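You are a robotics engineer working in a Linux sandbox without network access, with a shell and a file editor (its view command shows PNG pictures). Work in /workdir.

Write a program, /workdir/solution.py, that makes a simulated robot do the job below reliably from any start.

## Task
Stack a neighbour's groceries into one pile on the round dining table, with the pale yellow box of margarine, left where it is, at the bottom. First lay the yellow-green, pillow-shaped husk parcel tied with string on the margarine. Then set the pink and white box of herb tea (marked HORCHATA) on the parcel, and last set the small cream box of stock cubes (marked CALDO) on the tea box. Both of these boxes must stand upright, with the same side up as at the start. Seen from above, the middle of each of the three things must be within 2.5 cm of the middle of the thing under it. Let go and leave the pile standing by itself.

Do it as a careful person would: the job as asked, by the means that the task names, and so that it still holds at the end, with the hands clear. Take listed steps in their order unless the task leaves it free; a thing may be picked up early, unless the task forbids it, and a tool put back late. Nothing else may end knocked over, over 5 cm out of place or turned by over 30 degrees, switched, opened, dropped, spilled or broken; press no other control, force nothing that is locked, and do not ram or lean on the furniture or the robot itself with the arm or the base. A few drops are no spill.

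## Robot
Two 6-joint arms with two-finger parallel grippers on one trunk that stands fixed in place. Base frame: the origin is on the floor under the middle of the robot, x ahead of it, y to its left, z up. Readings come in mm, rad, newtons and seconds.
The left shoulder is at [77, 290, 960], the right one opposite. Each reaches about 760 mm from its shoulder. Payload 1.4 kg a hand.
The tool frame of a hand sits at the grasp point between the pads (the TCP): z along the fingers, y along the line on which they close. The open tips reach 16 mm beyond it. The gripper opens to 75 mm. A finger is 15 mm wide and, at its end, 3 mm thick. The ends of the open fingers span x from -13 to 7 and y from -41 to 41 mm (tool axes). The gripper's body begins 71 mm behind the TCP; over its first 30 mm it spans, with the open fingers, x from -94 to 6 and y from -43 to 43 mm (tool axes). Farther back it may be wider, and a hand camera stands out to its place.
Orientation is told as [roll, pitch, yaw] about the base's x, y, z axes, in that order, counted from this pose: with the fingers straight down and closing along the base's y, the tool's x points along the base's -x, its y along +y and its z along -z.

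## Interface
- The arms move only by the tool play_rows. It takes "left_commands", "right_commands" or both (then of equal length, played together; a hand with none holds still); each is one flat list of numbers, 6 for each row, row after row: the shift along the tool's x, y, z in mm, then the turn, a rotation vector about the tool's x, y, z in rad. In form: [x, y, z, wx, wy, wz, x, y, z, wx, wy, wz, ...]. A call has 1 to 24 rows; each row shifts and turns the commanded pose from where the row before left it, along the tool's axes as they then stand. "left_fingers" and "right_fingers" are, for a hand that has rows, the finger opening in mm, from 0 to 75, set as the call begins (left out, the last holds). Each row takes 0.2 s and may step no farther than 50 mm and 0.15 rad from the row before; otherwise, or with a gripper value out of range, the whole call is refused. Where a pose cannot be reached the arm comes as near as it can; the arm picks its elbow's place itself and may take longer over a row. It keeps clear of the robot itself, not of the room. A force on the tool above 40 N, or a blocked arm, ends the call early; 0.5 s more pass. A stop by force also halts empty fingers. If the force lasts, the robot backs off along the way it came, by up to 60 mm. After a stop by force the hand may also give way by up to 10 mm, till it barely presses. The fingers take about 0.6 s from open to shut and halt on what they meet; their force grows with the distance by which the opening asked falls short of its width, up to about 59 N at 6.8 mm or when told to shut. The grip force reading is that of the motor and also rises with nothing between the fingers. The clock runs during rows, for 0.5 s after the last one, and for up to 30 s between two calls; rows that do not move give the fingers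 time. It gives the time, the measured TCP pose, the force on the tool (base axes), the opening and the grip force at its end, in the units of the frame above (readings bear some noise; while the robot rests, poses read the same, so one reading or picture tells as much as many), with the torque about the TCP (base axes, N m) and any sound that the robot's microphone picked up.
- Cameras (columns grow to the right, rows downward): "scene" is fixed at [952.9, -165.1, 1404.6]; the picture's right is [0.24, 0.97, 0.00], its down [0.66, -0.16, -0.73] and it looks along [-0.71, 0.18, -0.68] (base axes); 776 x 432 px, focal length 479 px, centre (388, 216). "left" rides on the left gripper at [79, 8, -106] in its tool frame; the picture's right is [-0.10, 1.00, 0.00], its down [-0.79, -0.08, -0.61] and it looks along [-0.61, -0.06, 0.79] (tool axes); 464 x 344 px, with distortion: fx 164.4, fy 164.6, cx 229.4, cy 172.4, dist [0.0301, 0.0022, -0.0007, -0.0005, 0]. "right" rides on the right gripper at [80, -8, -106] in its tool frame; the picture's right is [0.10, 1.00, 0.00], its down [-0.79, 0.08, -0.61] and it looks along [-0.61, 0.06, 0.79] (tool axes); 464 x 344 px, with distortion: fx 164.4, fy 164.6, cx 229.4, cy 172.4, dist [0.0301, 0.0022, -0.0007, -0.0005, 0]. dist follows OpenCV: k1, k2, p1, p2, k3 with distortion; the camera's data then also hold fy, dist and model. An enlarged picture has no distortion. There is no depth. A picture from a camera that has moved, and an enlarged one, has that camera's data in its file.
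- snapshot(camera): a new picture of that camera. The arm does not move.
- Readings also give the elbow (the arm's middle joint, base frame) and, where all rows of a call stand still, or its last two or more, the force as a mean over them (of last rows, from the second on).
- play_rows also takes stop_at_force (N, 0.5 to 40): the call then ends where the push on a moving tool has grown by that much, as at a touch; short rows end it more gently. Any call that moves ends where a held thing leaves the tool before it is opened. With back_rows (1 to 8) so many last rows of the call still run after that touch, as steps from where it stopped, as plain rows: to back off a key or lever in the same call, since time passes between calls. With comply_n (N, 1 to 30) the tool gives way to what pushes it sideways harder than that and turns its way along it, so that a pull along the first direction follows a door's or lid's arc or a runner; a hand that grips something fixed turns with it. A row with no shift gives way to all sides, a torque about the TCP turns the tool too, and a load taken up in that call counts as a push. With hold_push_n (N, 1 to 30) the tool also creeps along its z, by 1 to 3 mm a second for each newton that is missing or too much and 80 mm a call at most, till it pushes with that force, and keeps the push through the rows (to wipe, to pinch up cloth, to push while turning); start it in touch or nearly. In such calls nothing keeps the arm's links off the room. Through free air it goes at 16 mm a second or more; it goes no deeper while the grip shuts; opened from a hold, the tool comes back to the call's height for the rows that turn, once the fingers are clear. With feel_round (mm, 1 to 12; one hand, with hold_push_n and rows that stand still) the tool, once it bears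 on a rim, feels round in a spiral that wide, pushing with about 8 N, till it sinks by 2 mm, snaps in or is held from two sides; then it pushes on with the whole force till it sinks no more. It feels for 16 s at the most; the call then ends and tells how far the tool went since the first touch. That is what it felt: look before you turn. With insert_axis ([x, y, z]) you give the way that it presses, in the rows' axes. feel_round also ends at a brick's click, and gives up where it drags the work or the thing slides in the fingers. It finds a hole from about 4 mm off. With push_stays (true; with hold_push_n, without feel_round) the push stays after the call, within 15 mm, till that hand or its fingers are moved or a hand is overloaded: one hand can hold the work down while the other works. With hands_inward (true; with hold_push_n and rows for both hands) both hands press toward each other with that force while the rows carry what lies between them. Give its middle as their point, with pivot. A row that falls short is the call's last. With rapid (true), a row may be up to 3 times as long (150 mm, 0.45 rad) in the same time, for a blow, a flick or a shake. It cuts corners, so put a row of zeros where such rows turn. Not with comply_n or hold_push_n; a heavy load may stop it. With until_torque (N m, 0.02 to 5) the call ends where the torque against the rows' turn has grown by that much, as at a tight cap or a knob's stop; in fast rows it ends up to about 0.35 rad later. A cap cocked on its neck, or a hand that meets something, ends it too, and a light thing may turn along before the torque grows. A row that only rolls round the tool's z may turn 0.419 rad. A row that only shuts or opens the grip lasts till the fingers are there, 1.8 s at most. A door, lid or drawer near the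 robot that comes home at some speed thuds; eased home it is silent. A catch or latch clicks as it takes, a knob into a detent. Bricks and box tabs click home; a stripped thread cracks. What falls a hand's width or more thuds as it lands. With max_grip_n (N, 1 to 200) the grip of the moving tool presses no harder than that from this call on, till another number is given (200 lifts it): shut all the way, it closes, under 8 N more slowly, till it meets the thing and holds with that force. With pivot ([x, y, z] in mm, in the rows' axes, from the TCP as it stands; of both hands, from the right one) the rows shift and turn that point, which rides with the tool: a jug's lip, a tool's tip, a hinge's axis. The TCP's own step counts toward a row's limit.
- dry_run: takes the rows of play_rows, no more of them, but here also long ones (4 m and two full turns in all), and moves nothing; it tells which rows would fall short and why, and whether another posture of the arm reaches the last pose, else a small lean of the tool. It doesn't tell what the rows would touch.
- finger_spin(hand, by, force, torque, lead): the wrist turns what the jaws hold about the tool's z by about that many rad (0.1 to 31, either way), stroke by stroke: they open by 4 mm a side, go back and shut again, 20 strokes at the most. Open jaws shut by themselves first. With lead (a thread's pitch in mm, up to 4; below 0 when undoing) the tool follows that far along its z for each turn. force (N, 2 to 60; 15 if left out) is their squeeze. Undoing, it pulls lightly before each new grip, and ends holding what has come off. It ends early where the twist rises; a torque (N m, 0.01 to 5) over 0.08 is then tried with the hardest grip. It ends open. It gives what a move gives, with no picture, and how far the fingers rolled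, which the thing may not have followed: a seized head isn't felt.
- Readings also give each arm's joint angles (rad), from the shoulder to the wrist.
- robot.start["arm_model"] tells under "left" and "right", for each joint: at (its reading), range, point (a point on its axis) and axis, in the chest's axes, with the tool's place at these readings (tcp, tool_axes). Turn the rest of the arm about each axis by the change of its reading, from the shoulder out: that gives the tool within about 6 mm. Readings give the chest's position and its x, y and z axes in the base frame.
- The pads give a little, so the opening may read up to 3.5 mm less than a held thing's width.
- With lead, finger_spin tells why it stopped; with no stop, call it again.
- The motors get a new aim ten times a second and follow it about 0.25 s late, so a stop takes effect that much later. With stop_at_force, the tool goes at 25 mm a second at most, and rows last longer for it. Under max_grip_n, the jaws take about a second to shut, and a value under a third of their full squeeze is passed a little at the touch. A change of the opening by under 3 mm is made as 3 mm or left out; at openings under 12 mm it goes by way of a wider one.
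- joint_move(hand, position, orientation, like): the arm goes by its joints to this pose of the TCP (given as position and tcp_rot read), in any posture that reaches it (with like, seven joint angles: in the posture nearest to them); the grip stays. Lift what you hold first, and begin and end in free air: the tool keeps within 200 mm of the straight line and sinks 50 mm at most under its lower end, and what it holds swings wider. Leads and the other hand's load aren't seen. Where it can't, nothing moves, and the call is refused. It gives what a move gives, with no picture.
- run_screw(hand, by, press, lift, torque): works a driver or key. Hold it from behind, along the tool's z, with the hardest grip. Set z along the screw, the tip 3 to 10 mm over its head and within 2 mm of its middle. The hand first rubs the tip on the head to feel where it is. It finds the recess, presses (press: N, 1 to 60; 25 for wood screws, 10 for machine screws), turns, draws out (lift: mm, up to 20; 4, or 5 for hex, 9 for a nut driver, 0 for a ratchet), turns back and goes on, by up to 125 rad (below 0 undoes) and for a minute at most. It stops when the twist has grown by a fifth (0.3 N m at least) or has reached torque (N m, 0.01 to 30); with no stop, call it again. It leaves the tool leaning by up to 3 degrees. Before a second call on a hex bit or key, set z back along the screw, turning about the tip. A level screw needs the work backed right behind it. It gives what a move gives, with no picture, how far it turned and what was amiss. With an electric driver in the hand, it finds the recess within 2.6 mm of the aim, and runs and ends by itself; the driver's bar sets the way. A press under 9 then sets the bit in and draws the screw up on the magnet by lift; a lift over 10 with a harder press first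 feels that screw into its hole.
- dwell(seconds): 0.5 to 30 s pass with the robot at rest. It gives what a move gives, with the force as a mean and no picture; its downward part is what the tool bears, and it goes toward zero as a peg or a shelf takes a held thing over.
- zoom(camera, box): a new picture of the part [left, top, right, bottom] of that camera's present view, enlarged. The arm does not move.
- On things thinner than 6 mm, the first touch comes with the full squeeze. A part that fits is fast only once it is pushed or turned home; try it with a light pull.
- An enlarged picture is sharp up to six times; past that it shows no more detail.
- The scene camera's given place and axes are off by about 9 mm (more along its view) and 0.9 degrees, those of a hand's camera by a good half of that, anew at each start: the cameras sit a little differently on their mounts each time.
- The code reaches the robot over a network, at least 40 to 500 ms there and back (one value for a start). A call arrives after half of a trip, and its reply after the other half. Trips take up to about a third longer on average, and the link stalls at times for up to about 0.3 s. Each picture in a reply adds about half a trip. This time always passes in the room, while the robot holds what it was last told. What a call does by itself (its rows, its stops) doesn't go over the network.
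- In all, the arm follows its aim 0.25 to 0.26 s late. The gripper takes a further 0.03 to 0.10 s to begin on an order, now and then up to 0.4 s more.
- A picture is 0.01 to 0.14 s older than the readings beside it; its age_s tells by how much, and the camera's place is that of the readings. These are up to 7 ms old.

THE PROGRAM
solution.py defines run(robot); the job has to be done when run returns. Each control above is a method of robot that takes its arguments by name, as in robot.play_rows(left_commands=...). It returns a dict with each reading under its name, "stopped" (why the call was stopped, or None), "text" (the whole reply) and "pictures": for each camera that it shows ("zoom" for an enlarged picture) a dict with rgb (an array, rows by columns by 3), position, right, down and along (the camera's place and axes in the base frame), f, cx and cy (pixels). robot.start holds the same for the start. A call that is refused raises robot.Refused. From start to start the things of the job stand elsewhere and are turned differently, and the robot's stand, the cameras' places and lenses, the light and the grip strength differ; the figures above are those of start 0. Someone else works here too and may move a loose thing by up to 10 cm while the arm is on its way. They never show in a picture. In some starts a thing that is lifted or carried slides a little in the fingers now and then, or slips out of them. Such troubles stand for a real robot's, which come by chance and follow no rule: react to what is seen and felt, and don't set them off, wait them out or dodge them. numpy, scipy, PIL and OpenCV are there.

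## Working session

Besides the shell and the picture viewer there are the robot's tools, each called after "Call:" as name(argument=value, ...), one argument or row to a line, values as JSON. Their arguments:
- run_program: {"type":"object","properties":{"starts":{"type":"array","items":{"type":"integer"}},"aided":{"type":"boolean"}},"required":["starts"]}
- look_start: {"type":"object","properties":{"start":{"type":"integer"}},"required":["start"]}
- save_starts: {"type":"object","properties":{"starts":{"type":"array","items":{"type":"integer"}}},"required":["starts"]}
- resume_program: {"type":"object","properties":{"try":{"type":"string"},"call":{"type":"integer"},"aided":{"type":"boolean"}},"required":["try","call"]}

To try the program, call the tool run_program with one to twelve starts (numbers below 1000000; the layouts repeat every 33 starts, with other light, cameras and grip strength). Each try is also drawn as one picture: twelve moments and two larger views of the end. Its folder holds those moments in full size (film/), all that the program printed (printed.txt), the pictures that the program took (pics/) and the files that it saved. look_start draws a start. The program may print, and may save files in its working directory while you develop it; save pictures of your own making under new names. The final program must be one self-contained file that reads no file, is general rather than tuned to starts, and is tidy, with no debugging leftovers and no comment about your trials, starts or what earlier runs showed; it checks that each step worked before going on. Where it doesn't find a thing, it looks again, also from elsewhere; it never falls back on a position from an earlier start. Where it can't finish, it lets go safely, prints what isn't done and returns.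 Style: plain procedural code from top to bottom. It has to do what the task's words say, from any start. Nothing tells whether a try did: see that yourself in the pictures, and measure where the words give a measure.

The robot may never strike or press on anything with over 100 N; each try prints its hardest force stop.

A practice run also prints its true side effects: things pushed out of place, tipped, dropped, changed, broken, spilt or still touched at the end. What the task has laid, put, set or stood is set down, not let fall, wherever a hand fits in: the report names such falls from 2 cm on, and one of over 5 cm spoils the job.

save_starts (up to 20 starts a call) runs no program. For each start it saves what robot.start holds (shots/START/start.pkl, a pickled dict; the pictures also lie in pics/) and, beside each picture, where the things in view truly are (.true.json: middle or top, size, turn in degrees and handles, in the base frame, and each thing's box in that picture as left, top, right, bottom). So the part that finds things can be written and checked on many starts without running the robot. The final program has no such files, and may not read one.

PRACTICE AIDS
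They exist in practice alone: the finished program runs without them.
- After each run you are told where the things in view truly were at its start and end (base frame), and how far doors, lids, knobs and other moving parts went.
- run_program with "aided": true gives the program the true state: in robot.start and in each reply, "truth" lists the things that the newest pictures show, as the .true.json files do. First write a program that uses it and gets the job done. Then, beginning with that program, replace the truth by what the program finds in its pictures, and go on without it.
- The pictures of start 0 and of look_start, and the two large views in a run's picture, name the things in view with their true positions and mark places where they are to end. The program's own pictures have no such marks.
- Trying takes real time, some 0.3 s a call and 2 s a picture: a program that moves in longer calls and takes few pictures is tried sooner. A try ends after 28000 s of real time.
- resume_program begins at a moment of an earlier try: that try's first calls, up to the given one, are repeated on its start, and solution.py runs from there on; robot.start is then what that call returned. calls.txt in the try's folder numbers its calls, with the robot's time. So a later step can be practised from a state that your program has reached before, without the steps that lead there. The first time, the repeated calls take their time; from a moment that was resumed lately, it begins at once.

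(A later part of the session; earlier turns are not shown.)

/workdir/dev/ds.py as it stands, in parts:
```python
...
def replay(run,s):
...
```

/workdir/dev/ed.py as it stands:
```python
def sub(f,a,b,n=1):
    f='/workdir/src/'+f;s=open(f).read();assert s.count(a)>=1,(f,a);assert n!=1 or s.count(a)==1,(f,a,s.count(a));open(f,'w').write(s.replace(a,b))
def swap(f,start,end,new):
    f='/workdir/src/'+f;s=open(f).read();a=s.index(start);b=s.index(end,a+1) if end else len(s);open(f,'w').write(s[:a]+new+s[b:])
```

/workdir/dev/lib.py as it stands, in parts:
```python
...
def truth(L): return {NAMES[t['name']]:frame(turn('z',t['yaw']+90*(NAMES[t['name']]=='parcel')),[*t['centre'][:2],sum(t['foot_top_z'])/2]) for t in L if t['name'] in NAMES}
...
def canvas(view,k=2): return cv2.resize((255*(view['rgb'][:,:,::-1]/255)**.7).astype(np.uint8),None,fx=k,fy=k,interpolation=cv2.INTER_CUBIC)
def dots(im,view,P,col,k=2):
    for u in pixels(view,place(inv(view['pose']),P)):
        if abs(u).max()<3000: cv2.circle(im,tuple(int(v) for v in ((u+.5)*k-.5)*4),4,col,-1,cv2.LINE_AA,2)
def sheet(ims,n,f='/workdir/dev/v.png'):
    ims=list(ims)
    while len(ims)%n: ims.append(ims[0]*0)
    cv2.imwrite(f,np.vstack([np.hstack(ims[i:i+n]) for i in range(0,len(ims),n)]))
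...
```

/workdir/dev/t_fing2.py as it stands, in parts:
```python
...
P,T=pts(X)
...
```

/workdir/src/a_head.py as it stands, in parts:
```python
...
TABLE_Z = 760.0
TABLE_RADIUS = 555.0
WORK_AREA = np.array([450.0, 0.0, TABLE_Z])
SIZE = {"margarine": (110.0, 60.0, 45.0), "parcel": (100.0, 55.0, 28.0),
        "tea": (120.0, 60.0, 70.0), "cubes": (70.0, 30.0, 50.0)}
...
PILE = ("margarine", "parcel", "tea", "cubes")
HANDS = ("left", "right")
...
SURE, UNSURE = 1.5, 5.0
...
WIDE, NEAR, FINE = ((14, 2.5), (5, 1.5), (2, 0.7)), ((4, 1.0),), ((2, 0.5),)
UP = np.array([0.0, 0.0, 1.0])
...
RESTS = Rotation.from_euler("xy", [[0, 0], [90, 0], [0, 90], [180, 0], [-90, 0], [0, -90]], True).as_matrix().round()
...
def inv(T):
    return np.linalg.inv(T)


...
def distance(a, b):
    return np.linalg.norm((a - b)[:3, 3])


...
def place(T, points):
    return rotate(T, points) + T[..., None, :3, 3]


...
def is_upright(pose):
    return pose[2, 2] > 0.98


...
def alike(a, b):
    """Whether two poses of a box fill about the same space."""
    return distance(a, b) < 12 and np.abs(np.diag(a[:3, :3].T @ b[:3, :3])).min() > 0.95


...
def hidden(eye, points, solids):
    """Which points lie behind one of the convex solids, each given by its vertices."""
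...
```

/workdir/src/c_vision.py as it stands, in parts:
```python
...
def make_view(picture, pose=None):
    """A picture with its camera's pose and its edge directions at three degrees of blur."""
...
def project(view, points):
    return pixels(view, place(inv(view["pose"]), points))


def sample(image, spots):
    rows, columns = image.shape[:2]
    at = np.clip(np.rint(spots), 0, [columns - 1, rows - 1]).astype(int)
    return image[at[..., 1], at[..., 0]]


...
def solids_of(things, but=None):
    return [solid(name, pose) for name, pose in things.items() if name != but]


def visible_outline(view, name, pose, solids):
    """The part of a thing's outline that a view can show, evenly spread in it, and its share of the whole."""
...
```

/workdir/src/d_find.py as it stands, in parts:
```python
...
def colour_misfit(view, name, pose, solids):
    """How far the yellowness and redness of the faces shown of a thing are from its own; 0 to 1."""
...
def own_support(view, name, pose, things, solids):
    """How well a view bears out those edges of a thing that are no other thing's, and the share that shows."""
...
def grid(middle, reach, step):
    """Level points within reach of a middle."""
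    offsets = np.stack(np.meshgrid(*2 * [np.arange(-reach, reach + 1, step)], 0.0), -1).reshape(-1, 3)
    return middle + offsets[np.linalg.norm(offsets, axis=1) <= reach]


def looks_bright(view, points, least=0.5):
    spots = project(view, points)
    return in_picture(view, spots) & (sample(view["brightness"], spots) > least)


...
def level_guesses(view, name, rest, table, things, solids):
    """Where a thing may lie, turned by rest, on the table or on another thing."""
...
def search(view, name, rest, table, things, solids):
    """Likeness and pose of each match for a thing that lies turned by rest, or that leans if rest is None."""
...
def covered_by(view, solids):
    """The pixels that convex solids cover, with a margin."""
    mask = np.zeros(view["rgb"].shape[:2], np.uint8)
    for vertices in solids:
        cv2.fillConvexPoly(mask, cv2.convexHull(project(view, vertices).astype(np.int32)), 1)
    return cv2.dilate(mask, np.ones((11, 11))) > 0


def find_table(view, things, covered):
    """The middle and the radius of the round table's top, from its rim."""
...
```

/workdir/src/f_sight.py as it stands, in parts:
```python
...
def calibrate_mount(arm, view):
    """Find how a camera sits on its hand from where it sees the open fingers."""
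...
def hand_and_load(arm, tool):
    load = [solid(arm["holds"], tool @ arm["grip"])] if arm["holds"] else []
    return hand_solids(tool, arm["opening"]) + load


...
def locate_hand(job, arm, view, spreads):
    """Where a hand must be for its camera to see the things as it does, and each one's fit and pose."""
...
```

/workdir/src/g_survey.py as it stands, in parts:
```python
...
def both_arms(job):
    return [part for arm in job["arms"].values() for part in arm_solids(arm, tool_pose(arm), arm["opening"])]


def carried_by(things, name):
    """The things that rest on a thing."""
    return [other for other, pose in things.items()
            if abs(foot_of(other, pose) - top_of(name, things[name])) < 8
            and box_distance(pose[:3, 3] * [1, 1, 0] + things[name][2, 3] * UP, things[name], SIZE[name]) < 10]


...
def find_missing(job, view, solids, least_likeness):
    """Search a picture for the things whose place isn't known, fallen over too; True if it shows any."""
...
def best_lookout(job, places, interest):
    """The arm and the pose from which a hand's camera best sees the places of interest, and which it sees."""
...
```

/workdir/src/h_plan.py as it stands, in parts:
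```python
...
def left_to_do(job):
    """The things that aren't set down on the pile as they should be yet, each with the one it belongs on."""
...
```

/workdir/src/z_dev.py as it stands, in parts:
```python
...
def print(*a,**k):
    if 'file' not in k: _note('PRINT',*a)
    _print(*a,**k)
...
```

```bash
cd /workdir && cat src/k_job.py src/z_dev.py dev/lib.py dev/ds.py
```

```text
# ---------------------------------------------------------------- handling

def pick_up(job, plan):
    """Take a thing, steering by the hand's camera, and lift it a little."""
    arm, name, things = plan["arm"], plan["name"], job["things"]

    def grasp(distance):
        return backed(things[name] @ plan["hold"], distance)

    def check(spreads, least):
        if not look(job, arm, spreads, name, least):
            job["refuted"].append((name, things.pop(name)))
            raise Setback(f"the hand's camera does not find the {name} where expected")

    travel(job, arm, raised(grasp(60), 55))
    check(WIDE, GOOD_FIT)
    read_print(job, arm["view"], name, hand_and_load(arm, tool_pose(arm)))
    plan.update(plan_moves([arm], name, [plan["site"]], things)[0])
    if plan["cost"] > HOPELESS:
        raise Setback(f"the {name} can't be taken as planned")
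    if abs(arm["opening"] - plan["opening"]) > 3:
        set_fingers(job, arm, plan["opening"])
    clear = (top_of(name, things[name]) + 28 - grasp(0)[2, 3]) / max(0.5, -grasp(0)[2, 2])
    travel(job, arm, grasp(clear + 30))
    settle(job, arm, grasp(clear), 4)
    check(NEAR, FAIR_FIT)
    settle(job, arm, grasp(clear - 5), 2.5)
    for distance in (0.55 * clear, 10, 3):
        follow(job, arm, [grasp(distance)], 6)
    check(FINE, FAIR_FIT)
    if settle(job, arm, grasp(0), 2.5, 3) > 9:
        arm["failed"].append(grasp(0))
        raise Setback(f"the fingers did not get round the {name}")
    set_fingers(job, arm, 0, max_grip_n=GRIP_FORCE[name])
    play(job, arm, np.zeros((3, 6)))
    if abs(arm["opening"] - width_in(name, inv(plan["hold"]))) > 8:
        arm["failed"].append(grasp(0))
        raise Setback(f"the fingers missed the {name}")
    off_plan = step_of(inv(tool_pose(arm)) @ things.pop(name) @ plan["hold"])
    job["handled"][name] = None
    arm["holds"], arm["grip"] = name, nudge(off_plan * [1, 0, 1, 0, 1, 0]) @ inv(plan["hold"])
    settle(job, arm, raised(tool_pose(arm), 30), 8)
    locate_load(arm, hand_view(job, arm))


def viewpoint(job, arm, tool, names):
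    """A pose above and beside a tool pose from which the camera sees much of some things, past its load."""
    def merit(pose):
        bodies = bodies_in(dict(arm["view"], pose=pose @ arm["mount"]), job, hand_and_load(arm, pose), 0.15)
        shown = sum(len(bodies[name][1]) for name in names if name in bodies)
        inside_rim = job["table"][1] - np.linalg.norm(pose[:2, 3] - job["table"][0][:2])
        return (shown - 0.15 * distance(pose, tool_pose(arm)) - 100 * shortfall(inside_rim, 120)
                - 300 * shortfall(reach_margin(arm, as_read(arm, pose)), 30))

    return max((raised(tool @ frame(p=(0, side, -back)), 45) for side in (-90, 0, 90) for back in (0, 50)), key=merit)


def lower_until_it_rests(job, arm, height):
    """Sink in small steps until the hand stops following or feels that its load is borne."""
    gaps = [tool_pose(arm)[2, 3] - height]
    while gaps[-1] > -14 and len(gaps) < 14:
        follow(job, arm, [raised(tool_pose(arm), -np.clip(gaps[-1], 3, 6))], 3)
        gaps.append(tool_pose(arm)[2, 3] - height)
        slowed = gaps[-1] < 2 and gaps[-2] - gaps[-1] < 1.5
        stuck = len(gaps) > 3 and gaps[-4] - gaps[-1] < 3
        if slowed or stuck or arm["borne"] > 3.5:
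            return
    arm["failed"].append(tool_pose(arm))
    raise Setback(f"the {arm['holds']} did not come to rest")


def let_go(job, arm, opening):
    arm["holds"] = None
    set_fingers(job, arm, opening)
    follow(job, arm, [backed(tool_pose(arm), 95)], 12)


def set_down(job, arm, site):
    """Set the held thing on a site, steering by the hand's camera, let go and look how it stands."""
    name, things = arm["holds"], job["things"]
    below = site if isinstance(site, str) else None

    def tool_above(gap):
        goal = frame(landing["goal"][:3, :3], landings(name, site, things)[0][0, :3, 3])
        return raised(goal @ inv(arm["grip"]), gap)

    def check(spreads, least):
        if not look(job, arm, spreads, below, least):
            raise Setback(f"the hand's camera does not find the {below} where expected")

    landing = plan_landing(arm, name, inv(arm["grip"]), site, things)
    if below:
        travel(job, arm, viewpoint(job, arm, tool_above(0), PILE[:PILE.index(name)]))
        check(WIDE, 0.9 * GOOD_FIT)
        landing = plan_landing(arm, name, inv(arm["grip"]), site, things)
        if landing["cost"] > HOPELESS:
            raise Setback(f"the {name} can't be set on the {below} with this grip")
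    travel(job, arm, tool_above(35))
    check(NEAR, NO_FIT if below else GOOD_FIT)
    for _ in range(3):
        settle(job, arm, tool_above(18), 3, 3)
        check(FINE, NO_FIT)
        for gap in (10, 5):
            follow(job, arm, [tool_above(gap)], 5)
        check(FINE, NO_FIT)
        askew = np.linalg.norm(step_of(inv(tool_pose(arm)) @ tool_above(0))[3:])
        if np.linalg.norm((tool_pose(arm) - tool_above(0))[:2, 3]) < (6 if below else 15) and askew < 6:
            break
    lower_until_it_rests(job, arm, tool_above(0)[2, 3])
    middle = (tool_pose(arm) @ arm["grip"])[:2, 3]
    things[name] = frame(landing["goal"][:3, :3], [*middle, landing["goal"][2, 3]])
    job["doubt"][name], job["handled"][name] = UNSURE, below
    let_go(job, arm, release_opening(name, inv(arm["grip"])))
    look(job, arm, NEAR, name, FAIR_FIT)
    job["doubt"][name] += 1


def back_out(job, plan):
    """After a setback: put what the hand still holds back, or on a free spot, and draw the hand clear."""
    arm, name = plan["arm"], plan["name"]
    sites = [plan["origin"]] + [standing(name, rest_of(plan["origin"]), spot) for spot in job["spots"]]
    for _ in range(min(3, len(sites))):
        try:
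            play(job, arm, np.zeros((3, 6)))
            if not arm["holds"]:
                break
            costs = [plan_landing(arm, name, inv(arm["grip"]), site, job["things"])["cost"]
                     - 5 * (site is plan["origin"]) for site in sites]
            return set_down(job, arm, sites.pop(np.argmin(costs)))
        except Setback as trouble:
            print(trouble)
    let_go(job, arm, plan["opening"])


def move_thing(job, plan):
    arm, pose = plan["arm"], job["things"][plan["name"]]
    plan["origin"] = standing(plan["name"], rest_of(pose), [*pose[:2, 3], foot_of(plan["name"], pose)])
    try:
        pick_up(job, plan)
        set_down(job, arm, plan["site"])
    except Setback as trouble:
        print(trouble)
        job["mishap"] = tool_pose(arm)[:3, 3]
        back_out(job, plan)
        job["doubt"] = dict.fromkeys(PILE, UNSURE)


# ---------------------------------------------------------------- the job

def set_up(robot):
    """What is known at the start: the arms, how their cameras sit, and what the scene camera shows."""
    job = {"robot": robot, "arms": {hand: arm_geometry(robot.start, hand) for hand in HANDS},
           "things": {}, "doubt": {}, "top_seen": {}, "lost": {}, "checked": set(), "refuted": [],
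           "handled": {}, "mishap": WORK_AREA,
           "table": None, "floor": grid(WORK_AREA, 520, 4), "spots": [],
           "scene": make_view(robot.start["pictures"]["scene"]), "scene_error": np.eye(4), "scene_set": False}
    take_readings(job, robot.start)
    for hand, arm in job["arms"].items():
        view = make_view(robot.start["pictures"][hand])
        arm.update(hand=hand, holds=None, failed=[], twist=np.eye(3), shift=np.zeros(3), view=view,
                   nominal=inv(arm["read"]) @ view["pose"])
        calibrate_mount(arm, view)
    scan_scene(job)
    return job


def run(robot):
    job = set_up(robot)
    things, idle_rounds = job["things"], 0
    for moves_left in range(MOST_MOVES, -1, -1):
        try:
            survey(job)
            if not left_to_do(job) or moves_left == 0:
                break
            missing = [name for name in PILE if name not in things]
            if missing:
                raise Setback("not found: " + ", ".join(missing))
            job["spots"] = free_spots(job)
            move_thing(job, next_move(job))
        except (Setback, robot.Refused) as trouble:
            print(trouble)
            idle_rounds += 1
            if idle_rounds == 4:
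                break
    for name, below in left_to_do(job):
        print(f"Not done: setting the {name} on the {below}.")
    if not left_to_do(job):
        print("The pile stands.")


# ---- DEV TAIL (not part of the final program)
import pickle as _pk, time as _tm, traceback as _tb
np.set_printoptions(precision=1,suppress=True,linewidth=220)
_N={'humita in its husk':'parcel','box of margarine':'margarine','box of herb tea':'tea','box of stock cubes':'cubes'}
_L=open('dev.txt','w');_J={};_R=[];_TR={};_cnt=[0,0]
def _note(*a): print(f'[{_cnt[0]}]',*a,file=_L,flush=True)
def _truth(L): return {_N[t['name']]:frame(turn('z',t['yaw']+90*(_N[t['name']]=='parcel')),[*t['centre'][:2],sum(t['foot_top_z'])/2]) for t in L if t['name'] in _N}
import os as _os
_S=int(_os.getcwd().split('start')[-1].split('_')[0]) if 'start' in _os.getcwd() else 0
_rng=np.random.default_rng(_S);_FORCE=True
_D={'name':_rng.choice(['cubes']*5+['tea']*5+['parcel']*2),'at':_rng.uniform(90,380)} if _FORCE else {}
def _drop(robot,kw):
    h='left' if 'left_commands' in kw else 'right';arm=_J['job']['arms'][h] if _J else None
    if not(_D and arm and arm['holds']==_D['name']): return robot.play_rows(**kw)
    rows=np.reshape(kw[h+'_commands'],(-1,6));cum=np.cumsum(np.linalg.norm(rows[:,:3],axis=1))
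    if cum[-1]<_D['at']: _D['at']-=cum[-1];return robot.play_rows(**kw)
    k=max(1,int(np.searchsorted(cum,_D['at'])));_D.clear();w=arm['opening']
    robot.play_rows(**{h+'_commands':rows[:k].ravel().tolist()})
    r=robot.play_rows(**{h+'_commands':rows[k:k+3].ravel().tolist() or [0]*6,h+'_fingers':min(75,w+7)})
    _note('FORCED DROP at',r[h+'_position']);_cnt[0]+=2
    return robot.play_rows(**{h+'_commands':[0]*24,h+'_fingers':0})
class _Proxy:
    def __init__(s,r): s._r=r;s.start=r.start;s.Refused=r.Refused;_TR.update(_truth(r.start.get('truth') or []));_R.append(('start',{},r.start))
    def __getattr__(s,k):
        def f(**kw):
            _cnt[0]+=1;r=_drop(s._r,kw) if k=='play_rows' else getattr(s._r,k)(**kw);_R.append((k,kw,r))
            if r.get('truth'):
                _TR.update(_truth(r['truth']))
                if k!='play_rows': _note('   truth',' '.join(f"{_N[t['name']][0]}{t['centre'][:2]}z{t['foot_top_z'][0]}y{t['yaw']}t{t['tilt']}" for t in r['truth'] if t['name'] in _N))
            if k=='play_rows':
                h='left' if 'left_commands' in kw else 'right'
                if r['stopped'] or h+'_fingers' in kw or not any(kw[h+'_commands']): _note('   rows',h,{a:b for a,b in kw.items() if 'commands' not in a},'w',r[h+'_gripper_width'],'F',r[h+'_finger_force'],r['stopped'] or '')
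                x=[a for a in r if not(a.startswith(('left_','right_','chest','left joints','right joints')) or a in('clock','stopped','text','taken','truth','pictures'))]
                if x: _note('   extra',{a:r[a] for a in x})
            return r
        return f
def _wrap(name,after):
    if name not in globals(): return
    f=globals()[name]
    def g(*a,**k):
        t=_tm.process_time();pre=after(None,'pre',*a,**k);r=f(*a,**k);after((pre,r,_tm.process_time()-t),'post',*a,**k);return r
    globals()[name]=g
def _draw(view,items,tag):
    k=2 if view['rgb'].shape[1]<500 else 1
    im=cv2.resize((255*(view['rgb'][:,:,::-1]/255)**.75).astype(np.uint8),None,fx=k,fy=k,interpolation=cv2.INTER_CUBIC)
    for n,T,col in items:
        P,_,face=outline(n,place(inv(T),view['pose'][None,:3,3])[0],6.)
        for u in pixels(view,place(inv(view['pose'])@T,P[face])):
            if abs(u).max()<3000: cv2.circle(im,tuple(int(v) for v in ((u+.5)*k-.5)*4),4,col,-1,cv2.LINE_AA,2)
    cv2.putText(im,f'{_cnt[0]} {tag}',(5,im.shape[0]-10),0,.8,(0,255,0),2);_cnt[1]+=1
    cv2.imwrite(f'dev_{_cnt[0]:03d}_{_cnt[1]:03d}.jpg',im)
def _f(x,w,job,arm,wp,stride):
    if w=='pre': return tool_pose(arm)
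    T=tool_pose(arm);G=wp[-1];r=_R[-1][2]
    _note('follow',arm['hand'][0],'d',(G-x[0])[:3,3],'err',(T-G)[:3,3],step_of(T@inv(G))[3:],'z%.1f'%T[2,3],'F',r[arm['hand']+'_ft_force'],'w%.1f'%arm['opening'],'m%.0f'%reach_margin(arm,arm['read']))
_wrap('follow',_f)
def _f(x,w,job,arm,view,spreads):
    if w=='pre': return tool_pose(arm)
    T,fits,poses=x[1];seen={k:(fits[k],poses[k]) for k in fits};view=dict(view,pose=T@arm['mount'])
    _note('FIX',arm['hand'][0],spreads[0][0],'chg',(T-x[0])[:3,3],step_of(T@inv(x[0]))[3:],'shift',(T-arm['read'])[:3,3],step_of(T@inv(arm['read']))[3:],' '.join('%s%.2f'%(k[0],v[0]) for k,v in seen.items()),'%.1fs'%x[2])
    _draw(view,[(n,seen[n][1] if n in seen else P,(0,0,255)) for n,P in job['things'].items()]+([(arm['holds'],T@arm['grip'],(255,0,0))] if arm['holds'] else []),'fix')
_wrap('locate_hand',_f)
def _f(x,w,arm,view):
    if w=='pre': return arm['grip'].copy()
    T=tool_pose(arm)@arm['grip']
    _note('LOAD',arm['holds'],'chg',step_of(arm['grip']@inv(x[0])),'%.2f'%x[1],'at',T[:3,3],'foot%.1f'%foot_of(arm['holds'],T),'tilt%.1f'%np.degrees(np.arccos(min(1,abs(T[2,:3]).max()))))
    _draw(dict(view,pose=arm['mount']),[(arm['holds'],arm['grip'],(255,0,0))],'load')
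_wrap('locate_load',_f)
def _yaw(T): return np.degrees(np.arctan2(T[1,0],T[0,0]))
def _rs(T): return ['','Y+','X-','DN','Y-','X+'][int(np.argmax([r[2]@T[2,:3] for r in RESTS]))]+('' if abs(T[2,:3]).max()>.98 else 'L%.0f'%np.degrees(np.arccos(abs(T[2,:3]).max())))
def _st(s): return s if isinstance(s,str) else '%s%s'%(s[:3,3].round(),_rs(s))
def _pl(p): return (p['name'],p['arm']['hand'],'to',_st(p['site']),'cost%.1f'%p['cost'],'tilt%.0f'%(np.degrees(np.arccos(-(p['goal']@p['hold'])[2,2]))*np.sign(-(p['goal']@p['hold'])[2,0])),'w%.0f'%width_in(p['name'],inv(p['hold'])),p['hold'][:3,3],p['opening'],'yaw%.0f'%_yaw(p['goal']))
def _th(job): return ' '.join('%s%s%.0f%s~%.1f'%(k[0],v[:3,3],_yaw(v),_rs(v),job['doubt'][k])+('/%.2f'%job['top_seen'][k] if k in BOXES else '') for k,v in job['things'].items())
def _f(x,w,job,plan):
    _note('=== PICK' if w=='pre' else 'picked',*_pl(plan))
_wrap('pick_up',_f)
def _f(x,w,job,arm,site):
    if w=='pre': _note('=== SET',arm['holds'],_st(site))
    else: _note('things',_th(job))
_wrap('set_down',_f)
def _f(x,w,job,view,*a):
    if w=='post': _note('SCENE',_th(job),'%.1fs'%x[2]);_draw(view,[(n,P,(0,0,255)) for n,P in job['things'].items()],'scene')
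_wrap('confirm',_f)
def _f(x,w,view,name,*a):
    if w=='post': _note('search',name,*['%.2f %s'%(l,_st(P)) for l,P in sorted(x[1],key=lambda m:-m[0])[:2]],'%.1fs'%x[2])
_wrap('search',_f)
def _f(x,w,job):
    if w=='post': _note('spots',*[p[:2].round() for p in x[1]],'%.1fs'%x[2])
_wrap('free_spots',_f)
def _f(x,w,arm,name,hold,site,things):
    if w=='post' and arm['holds']: _note('landing cost %.1f yaw %.0f'%(x[1]['cost'],_yaw(x[1]['goal'])))
_wrap('plan_landing',_f)
def _f(x,w,arm,goal,things):
    if w=='post':
        P,room=x[1];_note('route n%d room %.0f..%.0f..%.0f margin %.0f top %.0f endlift %.0f %.1fs'%(len(P),room[0],room.min(),room[-1],reach_margin(arm,as_read(arm,P)).min(),P[:,2,3].max(),P[-1,2,3]-goal[2,3],x[2]))
_wrap('route',_f)
def _f(x,w,job):
    _J['job']=job
_wrap('survey',_f)
_run=run;_print=print
def print(*a,**k):
    if 'file' not in k: _note('PRINT',*a)
    _print(*a,**k)
def run(robot):
    try: _run(_Proxy(robot))
    except Exception: _note(_tb.format_exc());raise
    finally: _pk.dump(_R,open('log.pkl','wb'))
import glob,pickle,json,os,sys,time
_g=globals()
for _f in sorted(glob.glob('/workdir/src/[a-y]_*.py')): exec(compile(open(_f).read(),_f,'exec'),_g)
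np.set_printoptions(precision=1,suppress=True,linewidth=200)
NAMES={'humita in its husk':'parcel','box of margarine':'margarine','box of herb tea':'tea','box of stock cubes':'cubes'}
def truth(L): return {NAMES[t['name']]:frame(turn('z',t['yaw']+90*(NAMES[t['name']]=='parcel')),[*t['centre'][:2],sum(t['foot_top_z'])/2]) for t in L if t['name'] in NAMES}
def load_start(s):
    return pickle.load(open(f'/workdir/shots/{s}/start.pkl','rb')),truth(json.load(open(f'/workdir/shots/{s}/pics/000_scene.true.json'))['things'])
STARTS=sorted(int(x) for x in os.listdir('/workdir/shots'))
DS=[0,2,3,4,9,12,14,22,23,25,27,28]
def load_log(s): return pickle.load(open(f'/workdir/runs/005_start{s}/log.pkl','rb'))
def pic(r): return list(r['pictures'].values())[0]
def canvas(view,k=2): return cv2.resize((255*(view['rgb'][:,:,::-1]/255)**.7).astype(np.uint8),None,fx=k,fy=k,interpolation=cv2.INTER_CUBIC)
def dots(im,view,P,col,k=2):
    for u in pixels(view,place(inv(view['pose']),P)):
        if abs(u).max()<3000: cv2.circle(im,tuple(int(v) for v in ((u+.5)*k-.5)*4),4,col,-1,cv2.LINE_AA,2)
def sheet(ims,n,f='/workdir/dev/v.png'):
    ims=list(ims)
    while len(ims)%n: ims.append(ims[0]*0)
    cv2.imwrite(f,np.vstack([np.hstack(ims[i:i+n]) for i in range(0,len(ims),n)]))
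def yaw_of(T): return np.degrees(np.arctan2(T[1,0],T[0,0]))
# dataset helper: scene pictures of logged runs with truth and arm solids
from lib import *
def full_truth(L):
    return {NAMES[t['name']]:t for t in L if t['name'] in NAMES}
def replay(run,s):
    R=pickle.load(open(f'/workdir/runs/{run:03d}_start{s}/log.pkl','rb'));start=R[0][2]
    job={'arms':{h:arm_geometry(start,h) for h in HANDS},'things':{},'doubt':{},'scene':make_view(start['pictures']['scene'])}
    take_readings(job,start)
    for h,a in job['arms'].items():
        v=make_view(start['pictures'][h]);a.update(hand=h,holds=None,twist=np.eye(3),shift=np.zeros(3),nominal=inv(a['read'])@v['pose'],view=v,failed=[])
    tr=full_truth(start['truth'])
    for i,(k,kw,r) in enumerate(R):
        if k=='play_rows': take_readings(job,r)
        if r.get('truth'): tr.update(full_truth(r['truth']))
        if k in('zoom','snapshot'): yield i,job,k if k=='zoom' else kw['camera'],pic(r),dict(tr)
RUNS=sorted((int(f.split('/')[3][:3]),int(f.split('start')[1].split('/')[0])) for f in glob.glob('/workdir/runs/0*_start*/log.pkl') if int(f.split('/')[3][:3]) in (8,9,10,12))
```

```bash
cd /workdir/dev && cat t_survey.py t_lean.py t_plan.py stat.py sh.py; nproc; uptime
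```

```text
from lib import *
from t_plan import mkarms
import multiprocessing as mp
def fakezoom(p,box):
    l,t,r,b=box;k=min(776/(r-l),776/(b-t),6);im=cv2.resize(np.asarray(p['rgb'])[t:b,l:r],None,fx=k,fy=k,interpolation=cv2.INTER_CUBIC)
    return dict(p,rgb=im,f=p['f']*k,cx=(p['cx']-l)*k,cy=(p['cy']-t)*k)
def one(s):
    d,W=load_start(s);Z=None
    if s in DS: L=load_log(s);d=L[0][3];Z=pic(L[1][3])
    class R:
        n=0
        def snapshot(s,camera): return d
        def zoom(s,camera,box):
            R.n+=1
            return {'pictures':{'zoom':Z or fakezoom(d['pictures']['scene'],box)}}
    job=dict(robot=R(),arms=mkarms(d),things={},doubt={},scene=make_view(d['pictures']['scene']),scene_error=np.eye(4),scene_set=False);t=time.time()
    scan_scene(job);T=job['things'];o=f'{s:2d}{"z" if Z else " "} n{R.n} '
    E=np.array([(T[k]-W[k])[:2,3] for k in T]);P=np.array([W[k][:2,3] for k in T]);P-=P.mean(0);m=E.mean(0)
    a=(P[:,0]*E[:,1]-P[:,1]*E[:,0]).sum()/(P**2).sum();res=E-m-a*P[:,::-1]*[-1,1]
    o+=f'common {m} {np.degrees(a):4.1f} '+' '.join(f'{k[0]} {np.linalg.norm(r):.1f}/{(yaw_of(T[k])-yaw_of(W[k])-np.degrees(a)+90)%180-90:.1f}' for k,r in zip(T,res))+''.join(' MISS '+k for k in PILE if k not in T)
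    v=scene_view(job);c=find_table(v,T);im=canvas(v,1);dots(im,v,c+TABLE_RADIUS*turn('z',np.arange(0,360,2.)[:,None])[:,:,0],(0,0,255),1)
    cv2.putText(im,str(s),(5,25),0,.8,(0,255,255),2)
    return o+f' table {c[:2]} {time.time()-t:.0f}s',cv2.resize(im,None,fx=.5,fy=.5,interpolation=cv2.INTER_AREA)
if __name__=='__main__':
    ims=[]
    for o,im in mp.Pool(2).imap(one,[int(x) for x in sys.argv[1:]] or STARTS): print(o,flush=True);ims.append(im)
    sheet(ims,5)
from ds import *
def scene_at(run,s,call,known):
    err=None
    for i,job,cam,p,tr in replay(run,s):
        if cam not in('zoom','scene') or (err is not None and i!=call): continue
        th={k:v for k,v in truth(tr.values()).items() if err is None or k in known}
        v=make_view(p);v['cast']=job['scene']['cast'];job['things']=th;job['doubt']=dict.fromkeys(th,1.5);sol=both_arms(job)
        if err is None and cam!='zoom': continue
        if err is not None: v['pose']=err@v['pose']
        for k in range(2):
            b=bodies_in(v,job,sol,.3)
            if not b: break
            fit=align(v,list(b.values()),v['pose'],[9,9,14,.6,.6,.6],6000) if err is None else refine(v,list(b.values()),v['pose'],[1,1,1,.1,.1,.1],np.zeros(6))
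            v['pose']=inv(fit['common'])@v['pose'];err=inv(fit['common'])@(np.eye(4) if err is None else err);th.update(zip(b,fit['poses']))
        if i==call: return v,th,sol,tr
if __name__=='__main__':
    calls=[(i,cam,p['f']) for i,job,cam,p,tr in replay(12,62) if 98<i<112];print(calls)
    ims=[]
    for c,cam,f in calls[:4]:
        if cam not in('zoom','scene'): continue
        v,th,sol,tr=scene_at(12,62,c,('margarine','parcel','cubes'));t=time.time()
        M=sorted(search(v,'tea',None,grid(WORK_AREA,520,4),th,sol),key=lambda m:-m[0]);print(c,cam,'%.1fs'%(time.time()-t),[('%.2f'%l,P[:3,3],100*abs(P[2,:3])) for l,P in M[:3]])
        im=canvas(v,1)
        if M: dots(im,v,place(M[0][1],visible_outline(v,'tea',M[0][1],[])[0]),(0,0,255),1)
        ims.append(cv2.resize(im,(776,432)))
    sheet(ims,2)
from lib import *
import multiprocessing as mp
def mkarms(d):
    A={h:arm_geometry(d,h) for h in HANDS}
    for h,a in A.items(): a.update(hand=h,holds=None,failed=[],twist=np.eye(3),shift=np.zeros(3),read=read_pose(d,h),opening=75.)
    return A
def pl(p): return f"{p['name'][:3]}{'' if isinstance(p['site'],str) else p['site'][:2,3].round()} {p['arm']['hand'][0]} c{p['cost']:.1f} t{np.degrees(np.arccos(-p['hold'][2,2]))*np.sign(-p['hold'][2,0]):.0f} {(p['hold']@[-2,0,6,1])[[0,2]].round()} o{p['opening']:.0f}".ljust(36)
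def mkjob(d,W):
    class R:
        def snapshot(s,camera): return d
    return dict(robot=R(),arms=mkarms(d),things=dict(W),doubt=dict.fromkeys(PILE,SURE),top_seen=dict.fromkeys(PILE,1.),lost={},checked=set(),table=None,floor=grid(WORK_AREA,520,4),scene=make_view(d['pictures']['scene']),scene_error=np.eye(4),scene_set=True)
def one(s):
    d,W=load_start(s);job=mkjob(d,W);o=f'{s:2d} ';t=time.time();job['spots']=free_spots(job)
    v=scene_view(job);im=canvas(v,1);c,R=find_table(v,W,covered_by(v,both_arms(job)));dots(im,v,c+R*turn('z',np.arange(0,360,2.)[:,None])[:,:,0],(0,0,255),1)
    for p in job['spots']: dots(im,v,p+30*turn('z',np.arange(0,360,10.)[:,None])[:,:,0],(0,255,255),1)
    o+=f"n{len(job['spots'])} "
    for i in range(6):
        if not left_to_do(job['things']): break
        try: p=next_move(job)
        except Setback as e: o+=str(e);break
        im0=d['pictures']['scene']['rgb']=np.array(d['pictures']['scene']['rgb']);im0[covered_by(v,[solid(p['name'],job['things'][p['name']])])]=30
        job['things'][p['name']]=p['goal'];o+='| '+pl(p)
        if left_to_do(job['things']): job['spots']=free_spots(job)
    cv2.putText(im,str(s),(5,25),0,.8,(0,255,255),2)
    return o+'%.0fs'%(time.time()-t),cv2.resize(im,None,fx=.5,fy=.5,interpolation=cv2.INTER_AREA)
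if __name__=='__main__':
    ims=[]
    for o,im in mp.Pool(2).imap(one,[int(x) for x in sys.argv[1:]] or STARTS): print(o,flush=True);ims.append(im)
    sheet(ims,4)
import sys,re,glob
# stat.py RUN : loads, supports at the site, per start
run=int(sys.argv[1])
for f in sorted(glob.glob(f'/workdir/runs/{run:03d}_start*/dev.txt'),key=lambda f:int(f.split('start')[1].split('/')[0])):
    o=f.split('start')[1].split('/')[0]+':';site=None;tgt=None
    for l in open(f):
        if '=== PICK' in l: tgt=l.split()[3][0];site=None;o+=f' |{tgt.upper()} '
        if '=== SET' in l: site=l.split()[4][0];o+=' >'+site+' '
        if 'SCENE' in l: tgt=site=None
        m=re.search(r'LOAD (\w+) chg \[(.*?)\] (\S+)',l)
        if m and 'L' in sys.argv[2]:
            big=max(abs(float(x)) for x in m[2].split());o+=m[3][2:]+('(%.0f@%s)'%(big,l[1:l.index(']')]) if big>3.5 else '')+' '
        if ' FIX ' in l and 'F' in sys.argv[2] and (site or tgt):
            m=re.search(r' %s(-?\d\.\d\d)'%(site or tgt),l) if site!='[' else None;o+=(m[1].replace('0.','') if m else '_')+' '
    print(o)
import sys,glob,cv2,numpy as np
# sh.py run start:call[,call...] ...   -> dev/v.png
run=sys.argv[1];ims=[]
for a in sys.argv[2:]:
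    s,cs=a.split(':')
    for c in cs.split(','):
        f=sorted(glob.glob(f'/workdir/runs/{int(run):03d}_start{s}/dev_{int(c):03d}_*.jpg'))[-1]
        im=cv2.resize(cv2.imread(f),(696,516),interpolation=cv2.INTER_AREA);cv2.putText(im,s,(5,25),0,.8,(0,255,255),2);ims.append(im)
n=3 if len(ims)>4 else 2
while len(ims)%n: ims.append(ims[0]*0)
cv2.imwrite('/workdir/dev/v.png',np.vstack([np.hstack(ims[i:i+n]) for i in range(0,len(ims),n)]))
2
 17:22:15 up 14:00,  0 users,  load average: 0.52, 0.33, 0.15
```

```bash
cd /workdir/dev && export OMP_NUM_THREADS=1 && python - <<'E'
from ed import *
import re
s=open('t_survey.py').read()
s=s.replace("scene_error=np.eye(4),scene_set=False);t=time.time()","scene_error=np.eye(4),scene_set=False,top_seen={},lost={},checked=set(),refuted=[],handled={},floor=grid(WORK_AREA,520,4));t=time.time()")
s=s.replace("c=find_table(v,T);","c,Rr=find_table(v,T,covered_by(v,both_arms(job)));").replace("c+TABLE_RADIUS*turn","c+Rr*turn")
s=s.replace("+''.join(' MISS '+k for k in PILE if k not in T)","+''.join(' MISS '+k for k in PILE if k not in T)+''.join(' TIPPED '+k for k in T if not is_upright(T[k]))+''.join(' UNSURE '+k for k in T if job['doubt'][k]>SURE)")
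open('t_survey.py','w').write(s)
s=open('t_plan.py').read()
s=s.replace("left_to_do(job['things'])","left_to_do(job)").replace("lost={},checked=set(),","lost={},checked=set(),refuted=[],handled={},mishap=WORK_AREA,")
s=s.replace("job['things'][p['name']]=p['goal'];","job['things'][p['name']]=p['goal'];job['handled'][p['name']]=p['site'] if isinstance(p['site'],str) else None;")
open('t_plan.py','w').write(s)
E
timeout 560 python t_survey.py
```

```text
 0z n1 common [ 2.6 -6.3]  0.1 p 0.3/0.1 m 0.3/0.1 t 0.3/0.0 c 0.1/-0.0 table [807.9 237.2] 26s
 1  n1 common [-4.7 -9.7]  0.0 p 2.8/0.1 m 0.3/-0.1 t 2.4/-0.1 c 0.7/0.0 table [695.8 189.6] 25s
 2z n1 common [12.2  9.5] -0.2 p 0.5/-0.0 m 0.1/-0.3 t 0.3/-0.3 c 0.2/-0.3 table [788.2 210.5] 26s
 3z n2 common [ 4.2 20.6] -1.6 m 1.8/0.0 t 1.4/0.1 c 0.4/0.2 MISS parcel table [774.2 288.9] 33s
 4z n1 common [-13.7  -3.4]  0.6 p 0.2/-0.0 m 0.2/0.2 t 0.5/-0.0 c 0.4/-0.1 table [746.8 272.8] 36s
 5  n3 common [ 6.7 -8.1] -0.1 p 0.3/-0.0 m 0.3/-0.0 t 0.4/0.1 c 0.2/-0.3 table [737.  152.4] 29s
 6  n1 common [-8.   6.3]  0.3 p 1.4/-0.1 m 1.2/-0.1 t 2.3/-0.3 c 0.4/0.4 table [751.5 271.3] 24s
 8  n1 common [-14.  -12.6]  0.0 p 0.8/-0.1 m 0.6/-0.2 t 1.1/-0.0 c 0.2/0.1 table [706.8 143.9] 24s
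 9z n1 common [ 6.  18.7] -0.7 p 1.3/0.1 m 0.5/0.4 t 1.2/0.0 c 0.4/-0.1 table [777.8 289.7] 22s
10  n1 common [-11.3   6.9] -0.2 p 0.6/-0.0 m 1.1/0.3 t 1.5/-0.0 c 0.4/0.8 table [687.4 271.9] 20s
11  n1 common [18.5 -3. ]  0.2 p 2.1/0.1 m 0.6/-0.4 t 2.4/-0.3 c 0.3/0.1 table [746.5 233.5] 36s
12z n1 common [4.8 7.8]  0.5 p 0.2/-0.2 m 0.4/0.3 t 0.5/0.1 c 0.7/0.0 table [759.1 204.3] 10s
13  n1 common [ -4.5 -13.7]  0.4 p 0.7/-0.1 m 0.7/-0.3 t 0.8/0.0 c 0.4/0.0 table [752.  188.3] 20s
14z n3 common [-19.5  -1.4]  0.4 t 1.5/-0.0 p 1.6/0.2 c 0.3/0.2 MISS margarine table [746.5 199.9] 48s
15  n3 common [  2.6 -10.1] -0.6 m 1.4/0.2 t 0.7/0.2 c 1.4/0.1 MISS parcel table [708.3 171.9] 37s
16  n3 common [  5.9 -26.8]  0.4 p 0.6/-0.4 m 0.7/-0.0 c 0.6/-0.5 t 0.6/-0.0 table [727.4 205.4] 30s
17  n1 common [-7.3 -3.1] -0.0 p 1.4/0.1 m 0.5/-0.4 t 1.2/0.0 c 0.5/0.1 table [ 823.5 -103.1] 17s
18  n3 common [ 1.9 13.4] -0.4 m 1.4/0.4 t 1.4/-0.1 p 1.8/0.0 c 2.4/-0.5 table [728.7 232.9] 48s
19  n1 common [3.4 6.4] -1.6 p 2.5/0.1 m 1.1/-0.4 t 3.5/0.1 c 0.1/-0.0 table [708.2 266.1] 30s
20  n1 common [2.6 2.7] -0.1 p 0.3/-0.1 m 0.5/-0.4 t 0.1/0.0 c 0.3/0.1 table [731.6 239.2] 15s
21  n1 common [-2.7  9.5] -0.4 p 1.9/-0.1 m 0.9/-0.2 t 1.8/-0.1 c 1.0/-0.4 table [790.8 237.5] 33s
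22z n1 common [10.2 19.8]  0.4 p 2.9/0.3 m 0.6/0.4 t 3.0/0.4 c 0.5/-0.1 table [758.2 266.3] 26s
23z n3 common [ -8.4 -24.5]  0.2 p 0.9/-0.2 m 0.1/0.2 c 0.3/0.1 t 1.3/-0.1 table [683.9 238.8] 42s
24  n1 common [-15.3   8.7]  0.5 p 0.4/-0.2 m 0.3/-0.2 t 0.2/-0.1 c 0.5/-0.1 table [709.7 247.7] 24s
25z n1 common [  9.3 -10.3]  0.2 p 3.1/-0.2 m 1.8/-0.3 t 3.8/-0.1 c 1.1/-0.5 table [811.8 223.5] 30s
26  n1 common [-7.9 11.4] -0.2 p 0.4/0.2 m 0.1/0.6 t 0.1/-0.1 c 0.5/0.2 table [715.8 239.4] 31s
27z n1 common [  1.3 -13.7]  0.5 p 1.0/-0.1 m 0.5/0.3 t 1.3/0.0 c 0.2/-0.1 table [ 661.8 -220.5] 13s
28z n3 common [-2.4  5.7] -0.2 p 1.8/0.2 m 0.6/0.1 t 1.5/0.1 c 0.9/0.3 table [729.6 313.7] 42s
29  n1 common [-25.1  11.7] -0.6 p 0.7/-0.0 m 0.3/-0.5 t 1.2/-0.1 c 0.5/0.2 table [674.9 274.9] 26s
30  n1 common [2.2 5.9] -0.6 p 1.0/-0.1 m 0.3/-0.5 t 0.7/-0.1 c 0.1/-0.1 table [700.9 273.4] 19s
31  n1 common [  6.8 -12.6]  1.0 p 1.5/0.2 m 2.1/-0.2 t 3.1/-0.0 c 0.4/0.4 table [733.  296.9] 24s
32  n1 common [5.5 2.8]  0.1 p 1.5/0.1 m 1.0/0.1 t 2.7/-0.3 c 0.5/-0.2 table [698.5 276. ] 19s
```

```bash
cd /workdir/dev && export OMP_NUM_THREADS=1 && cat > t_hview.py <<'E'
# search for one thing in logged hand views (others known from truth); best_lookout smoke test
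from ds import *
import multiprocessing as mp
def one(a):
    run,s=a;out=[];ims=[];n=0;rng=np.random.default_rng(s)
    for i,job,cam,p,tr in replay(run,s):
        if cam not in HANDS: continue
        arm=job['arms'][cam]
        if arm['opening']<74 or arm['read'][2,3]<TABLE_Z+125: continue
        if any(t['tilt']>5 for t in tr.values()): continue
        if 'mount' not in arm: calibrate_mount(arm,arm['view'])
        W=truth(tr.values());v=make_view(p);arm['read']=v['pose']@inv(arm['nominal']);arm['twist']=np.eye(3);arm['shift']=np.zeros(3)
        job.update(things=dict(W),doubt=dict.fromkeys(PILE,1.5),top_seen={},refuted=[],handled={},floor=grid(WORK_AREA,520,4),checked=set())
        tool,fits,poses=locate_hand(job,arm,v,((20,3),)+WIDE[1:])
        arm['twist'],arm['shift']=tool[:3,:3]@arm['read'][:3,:3].T,(tool-arm['read'])[:3,3];v['pose']=tool@arm['mount']
        for name in fits:
            if carried_by(W,name): continue
            job['things']={k:w for k,w in W.items() if k!=name};t=time.time()
            find_missing(job,v,hand_and_load(arm,tool),0.55)
            T=job['things'].get(name)
            out.append(f"{run}_{s}@{i} {name[0]} fit{fits[name]:.2f} d{np.linalg.norm((W[name]-v['pose'])[:3,3]):.0f} "+('MISS' if T is None else f"err{distance(T,W[name]):.0f} {'ok' if alike(T,W[name]) else 'WRONG'} {'' if is_upright(T) else 'TIPPED'}")+f' {time.time()-t:.0f}s')
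        n+=1
        if n==2: break
    job['things']=W
    for arm in job['arms'].values():
        if 'mount' not in arm: calibrate_mount(arm,arm['view'])
    places=job['floor'][::50]+25*UP;t=time.time()
    arm,tool,seen=best_lookout(job,places,np.exp(-(cdist(places,[W['cubes'][:3,3]]).min(1)/200)**2))
    out.append(f"lookout {arm['hand']} {tool[:3,3]} cubes {W['cubes'][:3,3]} seen {seen.sum()}/{len(seen)} {time.time()-t:.1f}s")
    return out
if __name__=='__main__':
    for o in mp.Pool(2).imap(one,[(9,0),(9,12),(9,15),(9,22),(9,24),(9,26),(12,45),(12,58)]): print('\n'.join(o),flush=True)
E
timeout 570 python t_hview.py
```

```text
9_0@9 p fit0.85 d388 MISS 2s
9_0@9 m fit0.94 d253 err0 ok  3s
9_0@9 t fit0.95 d175 MISS 5s
9_0@9 c fit0.93 d228 err0 ok  2s
9_0@93 p fit0.84 d239 err0 ok  2s
9_0@93 m fit0.84 d333 err0 ok  3s
9_0@93 t fit0.79 d457 err2 ok  4s
9_0@93 c fit0.61 d549 MISS 8s
lookout left [402.6 319.8 970. ] cubes [479. 216. 785.] seen 299/1062 1.5s
9_12@8 p fit0.81 d403 err15 WRONG  3s
9_12@8 m fit0.86 d190 MISS 4s
9_12@8 c fit0.87 d241 err1 ok  4s
9_12@48 p fit0.87 d234 err1 ok  3s
9_12@48 m fit0.83 d380 err1 ok  5s
9_12@48 t fit0.74 d489 err0 ok  16s
9_12@48 c fit0.74 d334 err4 ok  13s
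lookout right [ 501.1 -173.4  970. ] cubes [ 626. -137.  785.] seen 307/1062 1.4s
9_15@10 p fit0.90 d417 err1 ok  2s
9_15@10 m fit0.84 d272 err0 ok  2s
9_15@10 c fit0.90 d229 err0 ok  2s
9_15@45 p fit0.87 d238 err0 ok  2s
9_15@45 m fit0.84 d303 err1 ok  2s
9_15@45 c fit0.71 d541 err6 ok  7s
lookout right [290.7 150.7 970. ] cubes [377. 234. 785.] seen 273/1062 1.0s
9_22@8 p fit0.92 d418 err1 ok  2s
9_22@8 m fit0.98 d209 MISS 2s
9_22@8 c fit0.86 d240 err0 ok  2s
9_22@63 p fit0.90 d226 err0 ok  2s
9_22@63 m fit0.82 d414 err0 ok  2s
9_22@63 t fit0.78 d596 MISS 10s
9_22@63 c fit0.78 d290 err1 ok  2s
lookout left [361.6 -53.9 970. ] cubes [418. -84. 785.] seen 315/1062 1.0s
9_24@9 p fit0.91 d229 err1 ok  2s
9_24@9 m fit0.86 d343 err0 ok  3s
9_24@9 c fit0.65 d520 err2 ok  8s
9_24@42 p fit0.78 d204 err3 ok  2s
lookout left [352.7 269.6 970. ] cubes [371. 165. 785.] seen 326/1062 1.1s
9_26@9 p fit0.88 d229 err0 ok  2s
9_26@9 m fit0.76 d346 err0 ok  2s
9_26@9 t fit0.83 d537 err2 ok  2s
9_26@9 c fit0.69 d417 MISS 7s
9_26@42 p fit0.72 d209 err5 ok  2s
9_26@42 t fit0.83 d369 err1 ok  3s
9_26@42 c fit0.82 d271 err0 ok  2s
lookout right [328.2 -36.4 970. ] cubes [375.  74. 785.] seen 365/1062 1.0s
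12_45@9 p fit0.93 d381 err2 ok  2s
12_45@9 m fit0.92 d215 MISS 2s
12_45@9 c fit0.94 d240 err0 ok  2s
12_45@49 p fit0.85 d244 err0 ok  2s
12_45@49 m fit0.86 d384 err1 ok  3s
12_45@49 t fit0.68 d491 err1 ok  11s
12_45@49 c fit0.66 d591 MISS 6s
lookout right [418.3  82.3 970. ] cubes [402. 245. 785.] seen 306/1062 1.0s
12_58@49 p fit0.78 d540 err9 ok  3s
12_58@49 t fit0.91 d216 err0 ok  5s
12_58@49 c fit0.64 d359 MISS 11s
12_58@147 p fit0.71 d372 err1 ok  2s
12_58@147 c fit0.93 d230 err0 ok  2s
lookout left [348.7  79.8 970. ] cubes [453.  68. 785.] seen 373/1062 0.9s
```

```bash
cd /workdir/dev && export OMP_NUM_THREADS=1 && cat > t_hview2.py <<'E'
from ds import *
def hv(run,s,call):
    for i,job,cam,p,tr in replay(run,s):
        if i!=call: continue
        arm=job['arms'][cam];calibrate_mount(arm,arm['view'])
        W=truth(tr.values());v=make_view(p);arm['read']=v['pose']@inv(arm['nominal'])
        job.update(things=dict(W),doubt=dict.fromkeys(PILE,1.5),top_seen={},refuted=[],handled={},floor=grid(WORK_AREA,520,4),checked=set())
        tool,fits,poses=locate_hand(job,arm,v,((20,3),)+WIDE[1:]);v['pose']=tool@arm['mount']
        return job,arm,v,W,hand_and_load(arm,tool)
if __name__=='__main__':
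  ims=[]
  for run,s,call,name in [(9,0,9,'tea'),(9,0,9,'parcel'),(9,12,8,'margarine'),(9,22,8,'margarine'),(12,45,9,'margarine'),(12,58,49,'cubes'),(9,26,9,'cubes'),(9,12,8,'parcel')]:
    job,arm,v,W,sol=hv(run,s,call);oth={k:w for k,w in W.items() if k!=name};cover=sol+solids_of(oth)
    G=level_guesses(v,name,RESTS[0],job['floor'],oth,cover)
    top=W[name][:3,3]+UP*SIZE[name][2]/2
    print(run,s,name,'colour %.2f'%colour_misfit(v,name,W[name],cover),'own',np.round(own_support(v,name,W[name],oth,sol),2),'bright',sample(v['brightness'],project(v,top[None])),'hid',hidden(v['pose'][:3,3],top[None],cover),'cast',v['cast']*100,'guess',sorted(round(distance(g,W[name])) for g in G)[:3],[round(l,2) for l,P in search(v,name,RESTS[0],job['floor'],oth,sol)])
    im=canvas(v,1);dots(im,v,place(W[name],visible_outline(v,name,W[name],cover)[0]),(0,0,255),1);ims.append(im)
  sheet(ims,4)
E
timeout 570 python t_hview2.py
```

```text
9 0 tea colour 0.10 own [0.9 0.2] bright [0.1] hid [False] cast [-0.1  0.   0.9] guess [123, 135, 137] []
9 0 parcel colour 0.00 own [0.8 0.7] bright [0.2] hid [ True] cast [-0.1  0.   0.9] guess [168, 195, 205] [np.float64(0.14), np.float64(-0.08)]
9 12 margarine colour 0.00 own [0.9 0.4] bright [1.] hid [False] cast [1.  0.  1.2] guess [149, 149, 159] [np.float64(0.52), np.float64(0.51), np.float64(0.51), np.float64(0.51)]
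9 22 margarine colour 0.00 own [1.  0.3] bright [0.6] hid [False] cast [0.4 0.  2.8] guess [336, 352, 369] [np.float64(0.48)]
12 45 margarine colour 0.06 own [0.9 0.4] bright [1.] hid [False] cast [-1.7  0.  -3.4] guess [346, 362, 365] []
12 58 cubes colour 0.00 own [0.5 0.4] bright [0.9] hid [False] cast [-3.9  0.   5.4] guess [183, 192, 204] []
9 26 cubes colour 0.00 own [0.7 0.8] bright [1.] hid [False] cast [1. 0. 0.] guess [2, 170, 184] [np.float64(0.55)]
9 12 parcel colour 0.00 own [0.8 1. ] bright [1.] hid [False] cast [1.  0.  1.2] guess [1, 4, 8] [np.float64(0.78), np.float64(0.82), np.float64(0.58), np.float64(0.61), np.float64(0.54), np.float64(0.61), np.float64(-0.29)]
```

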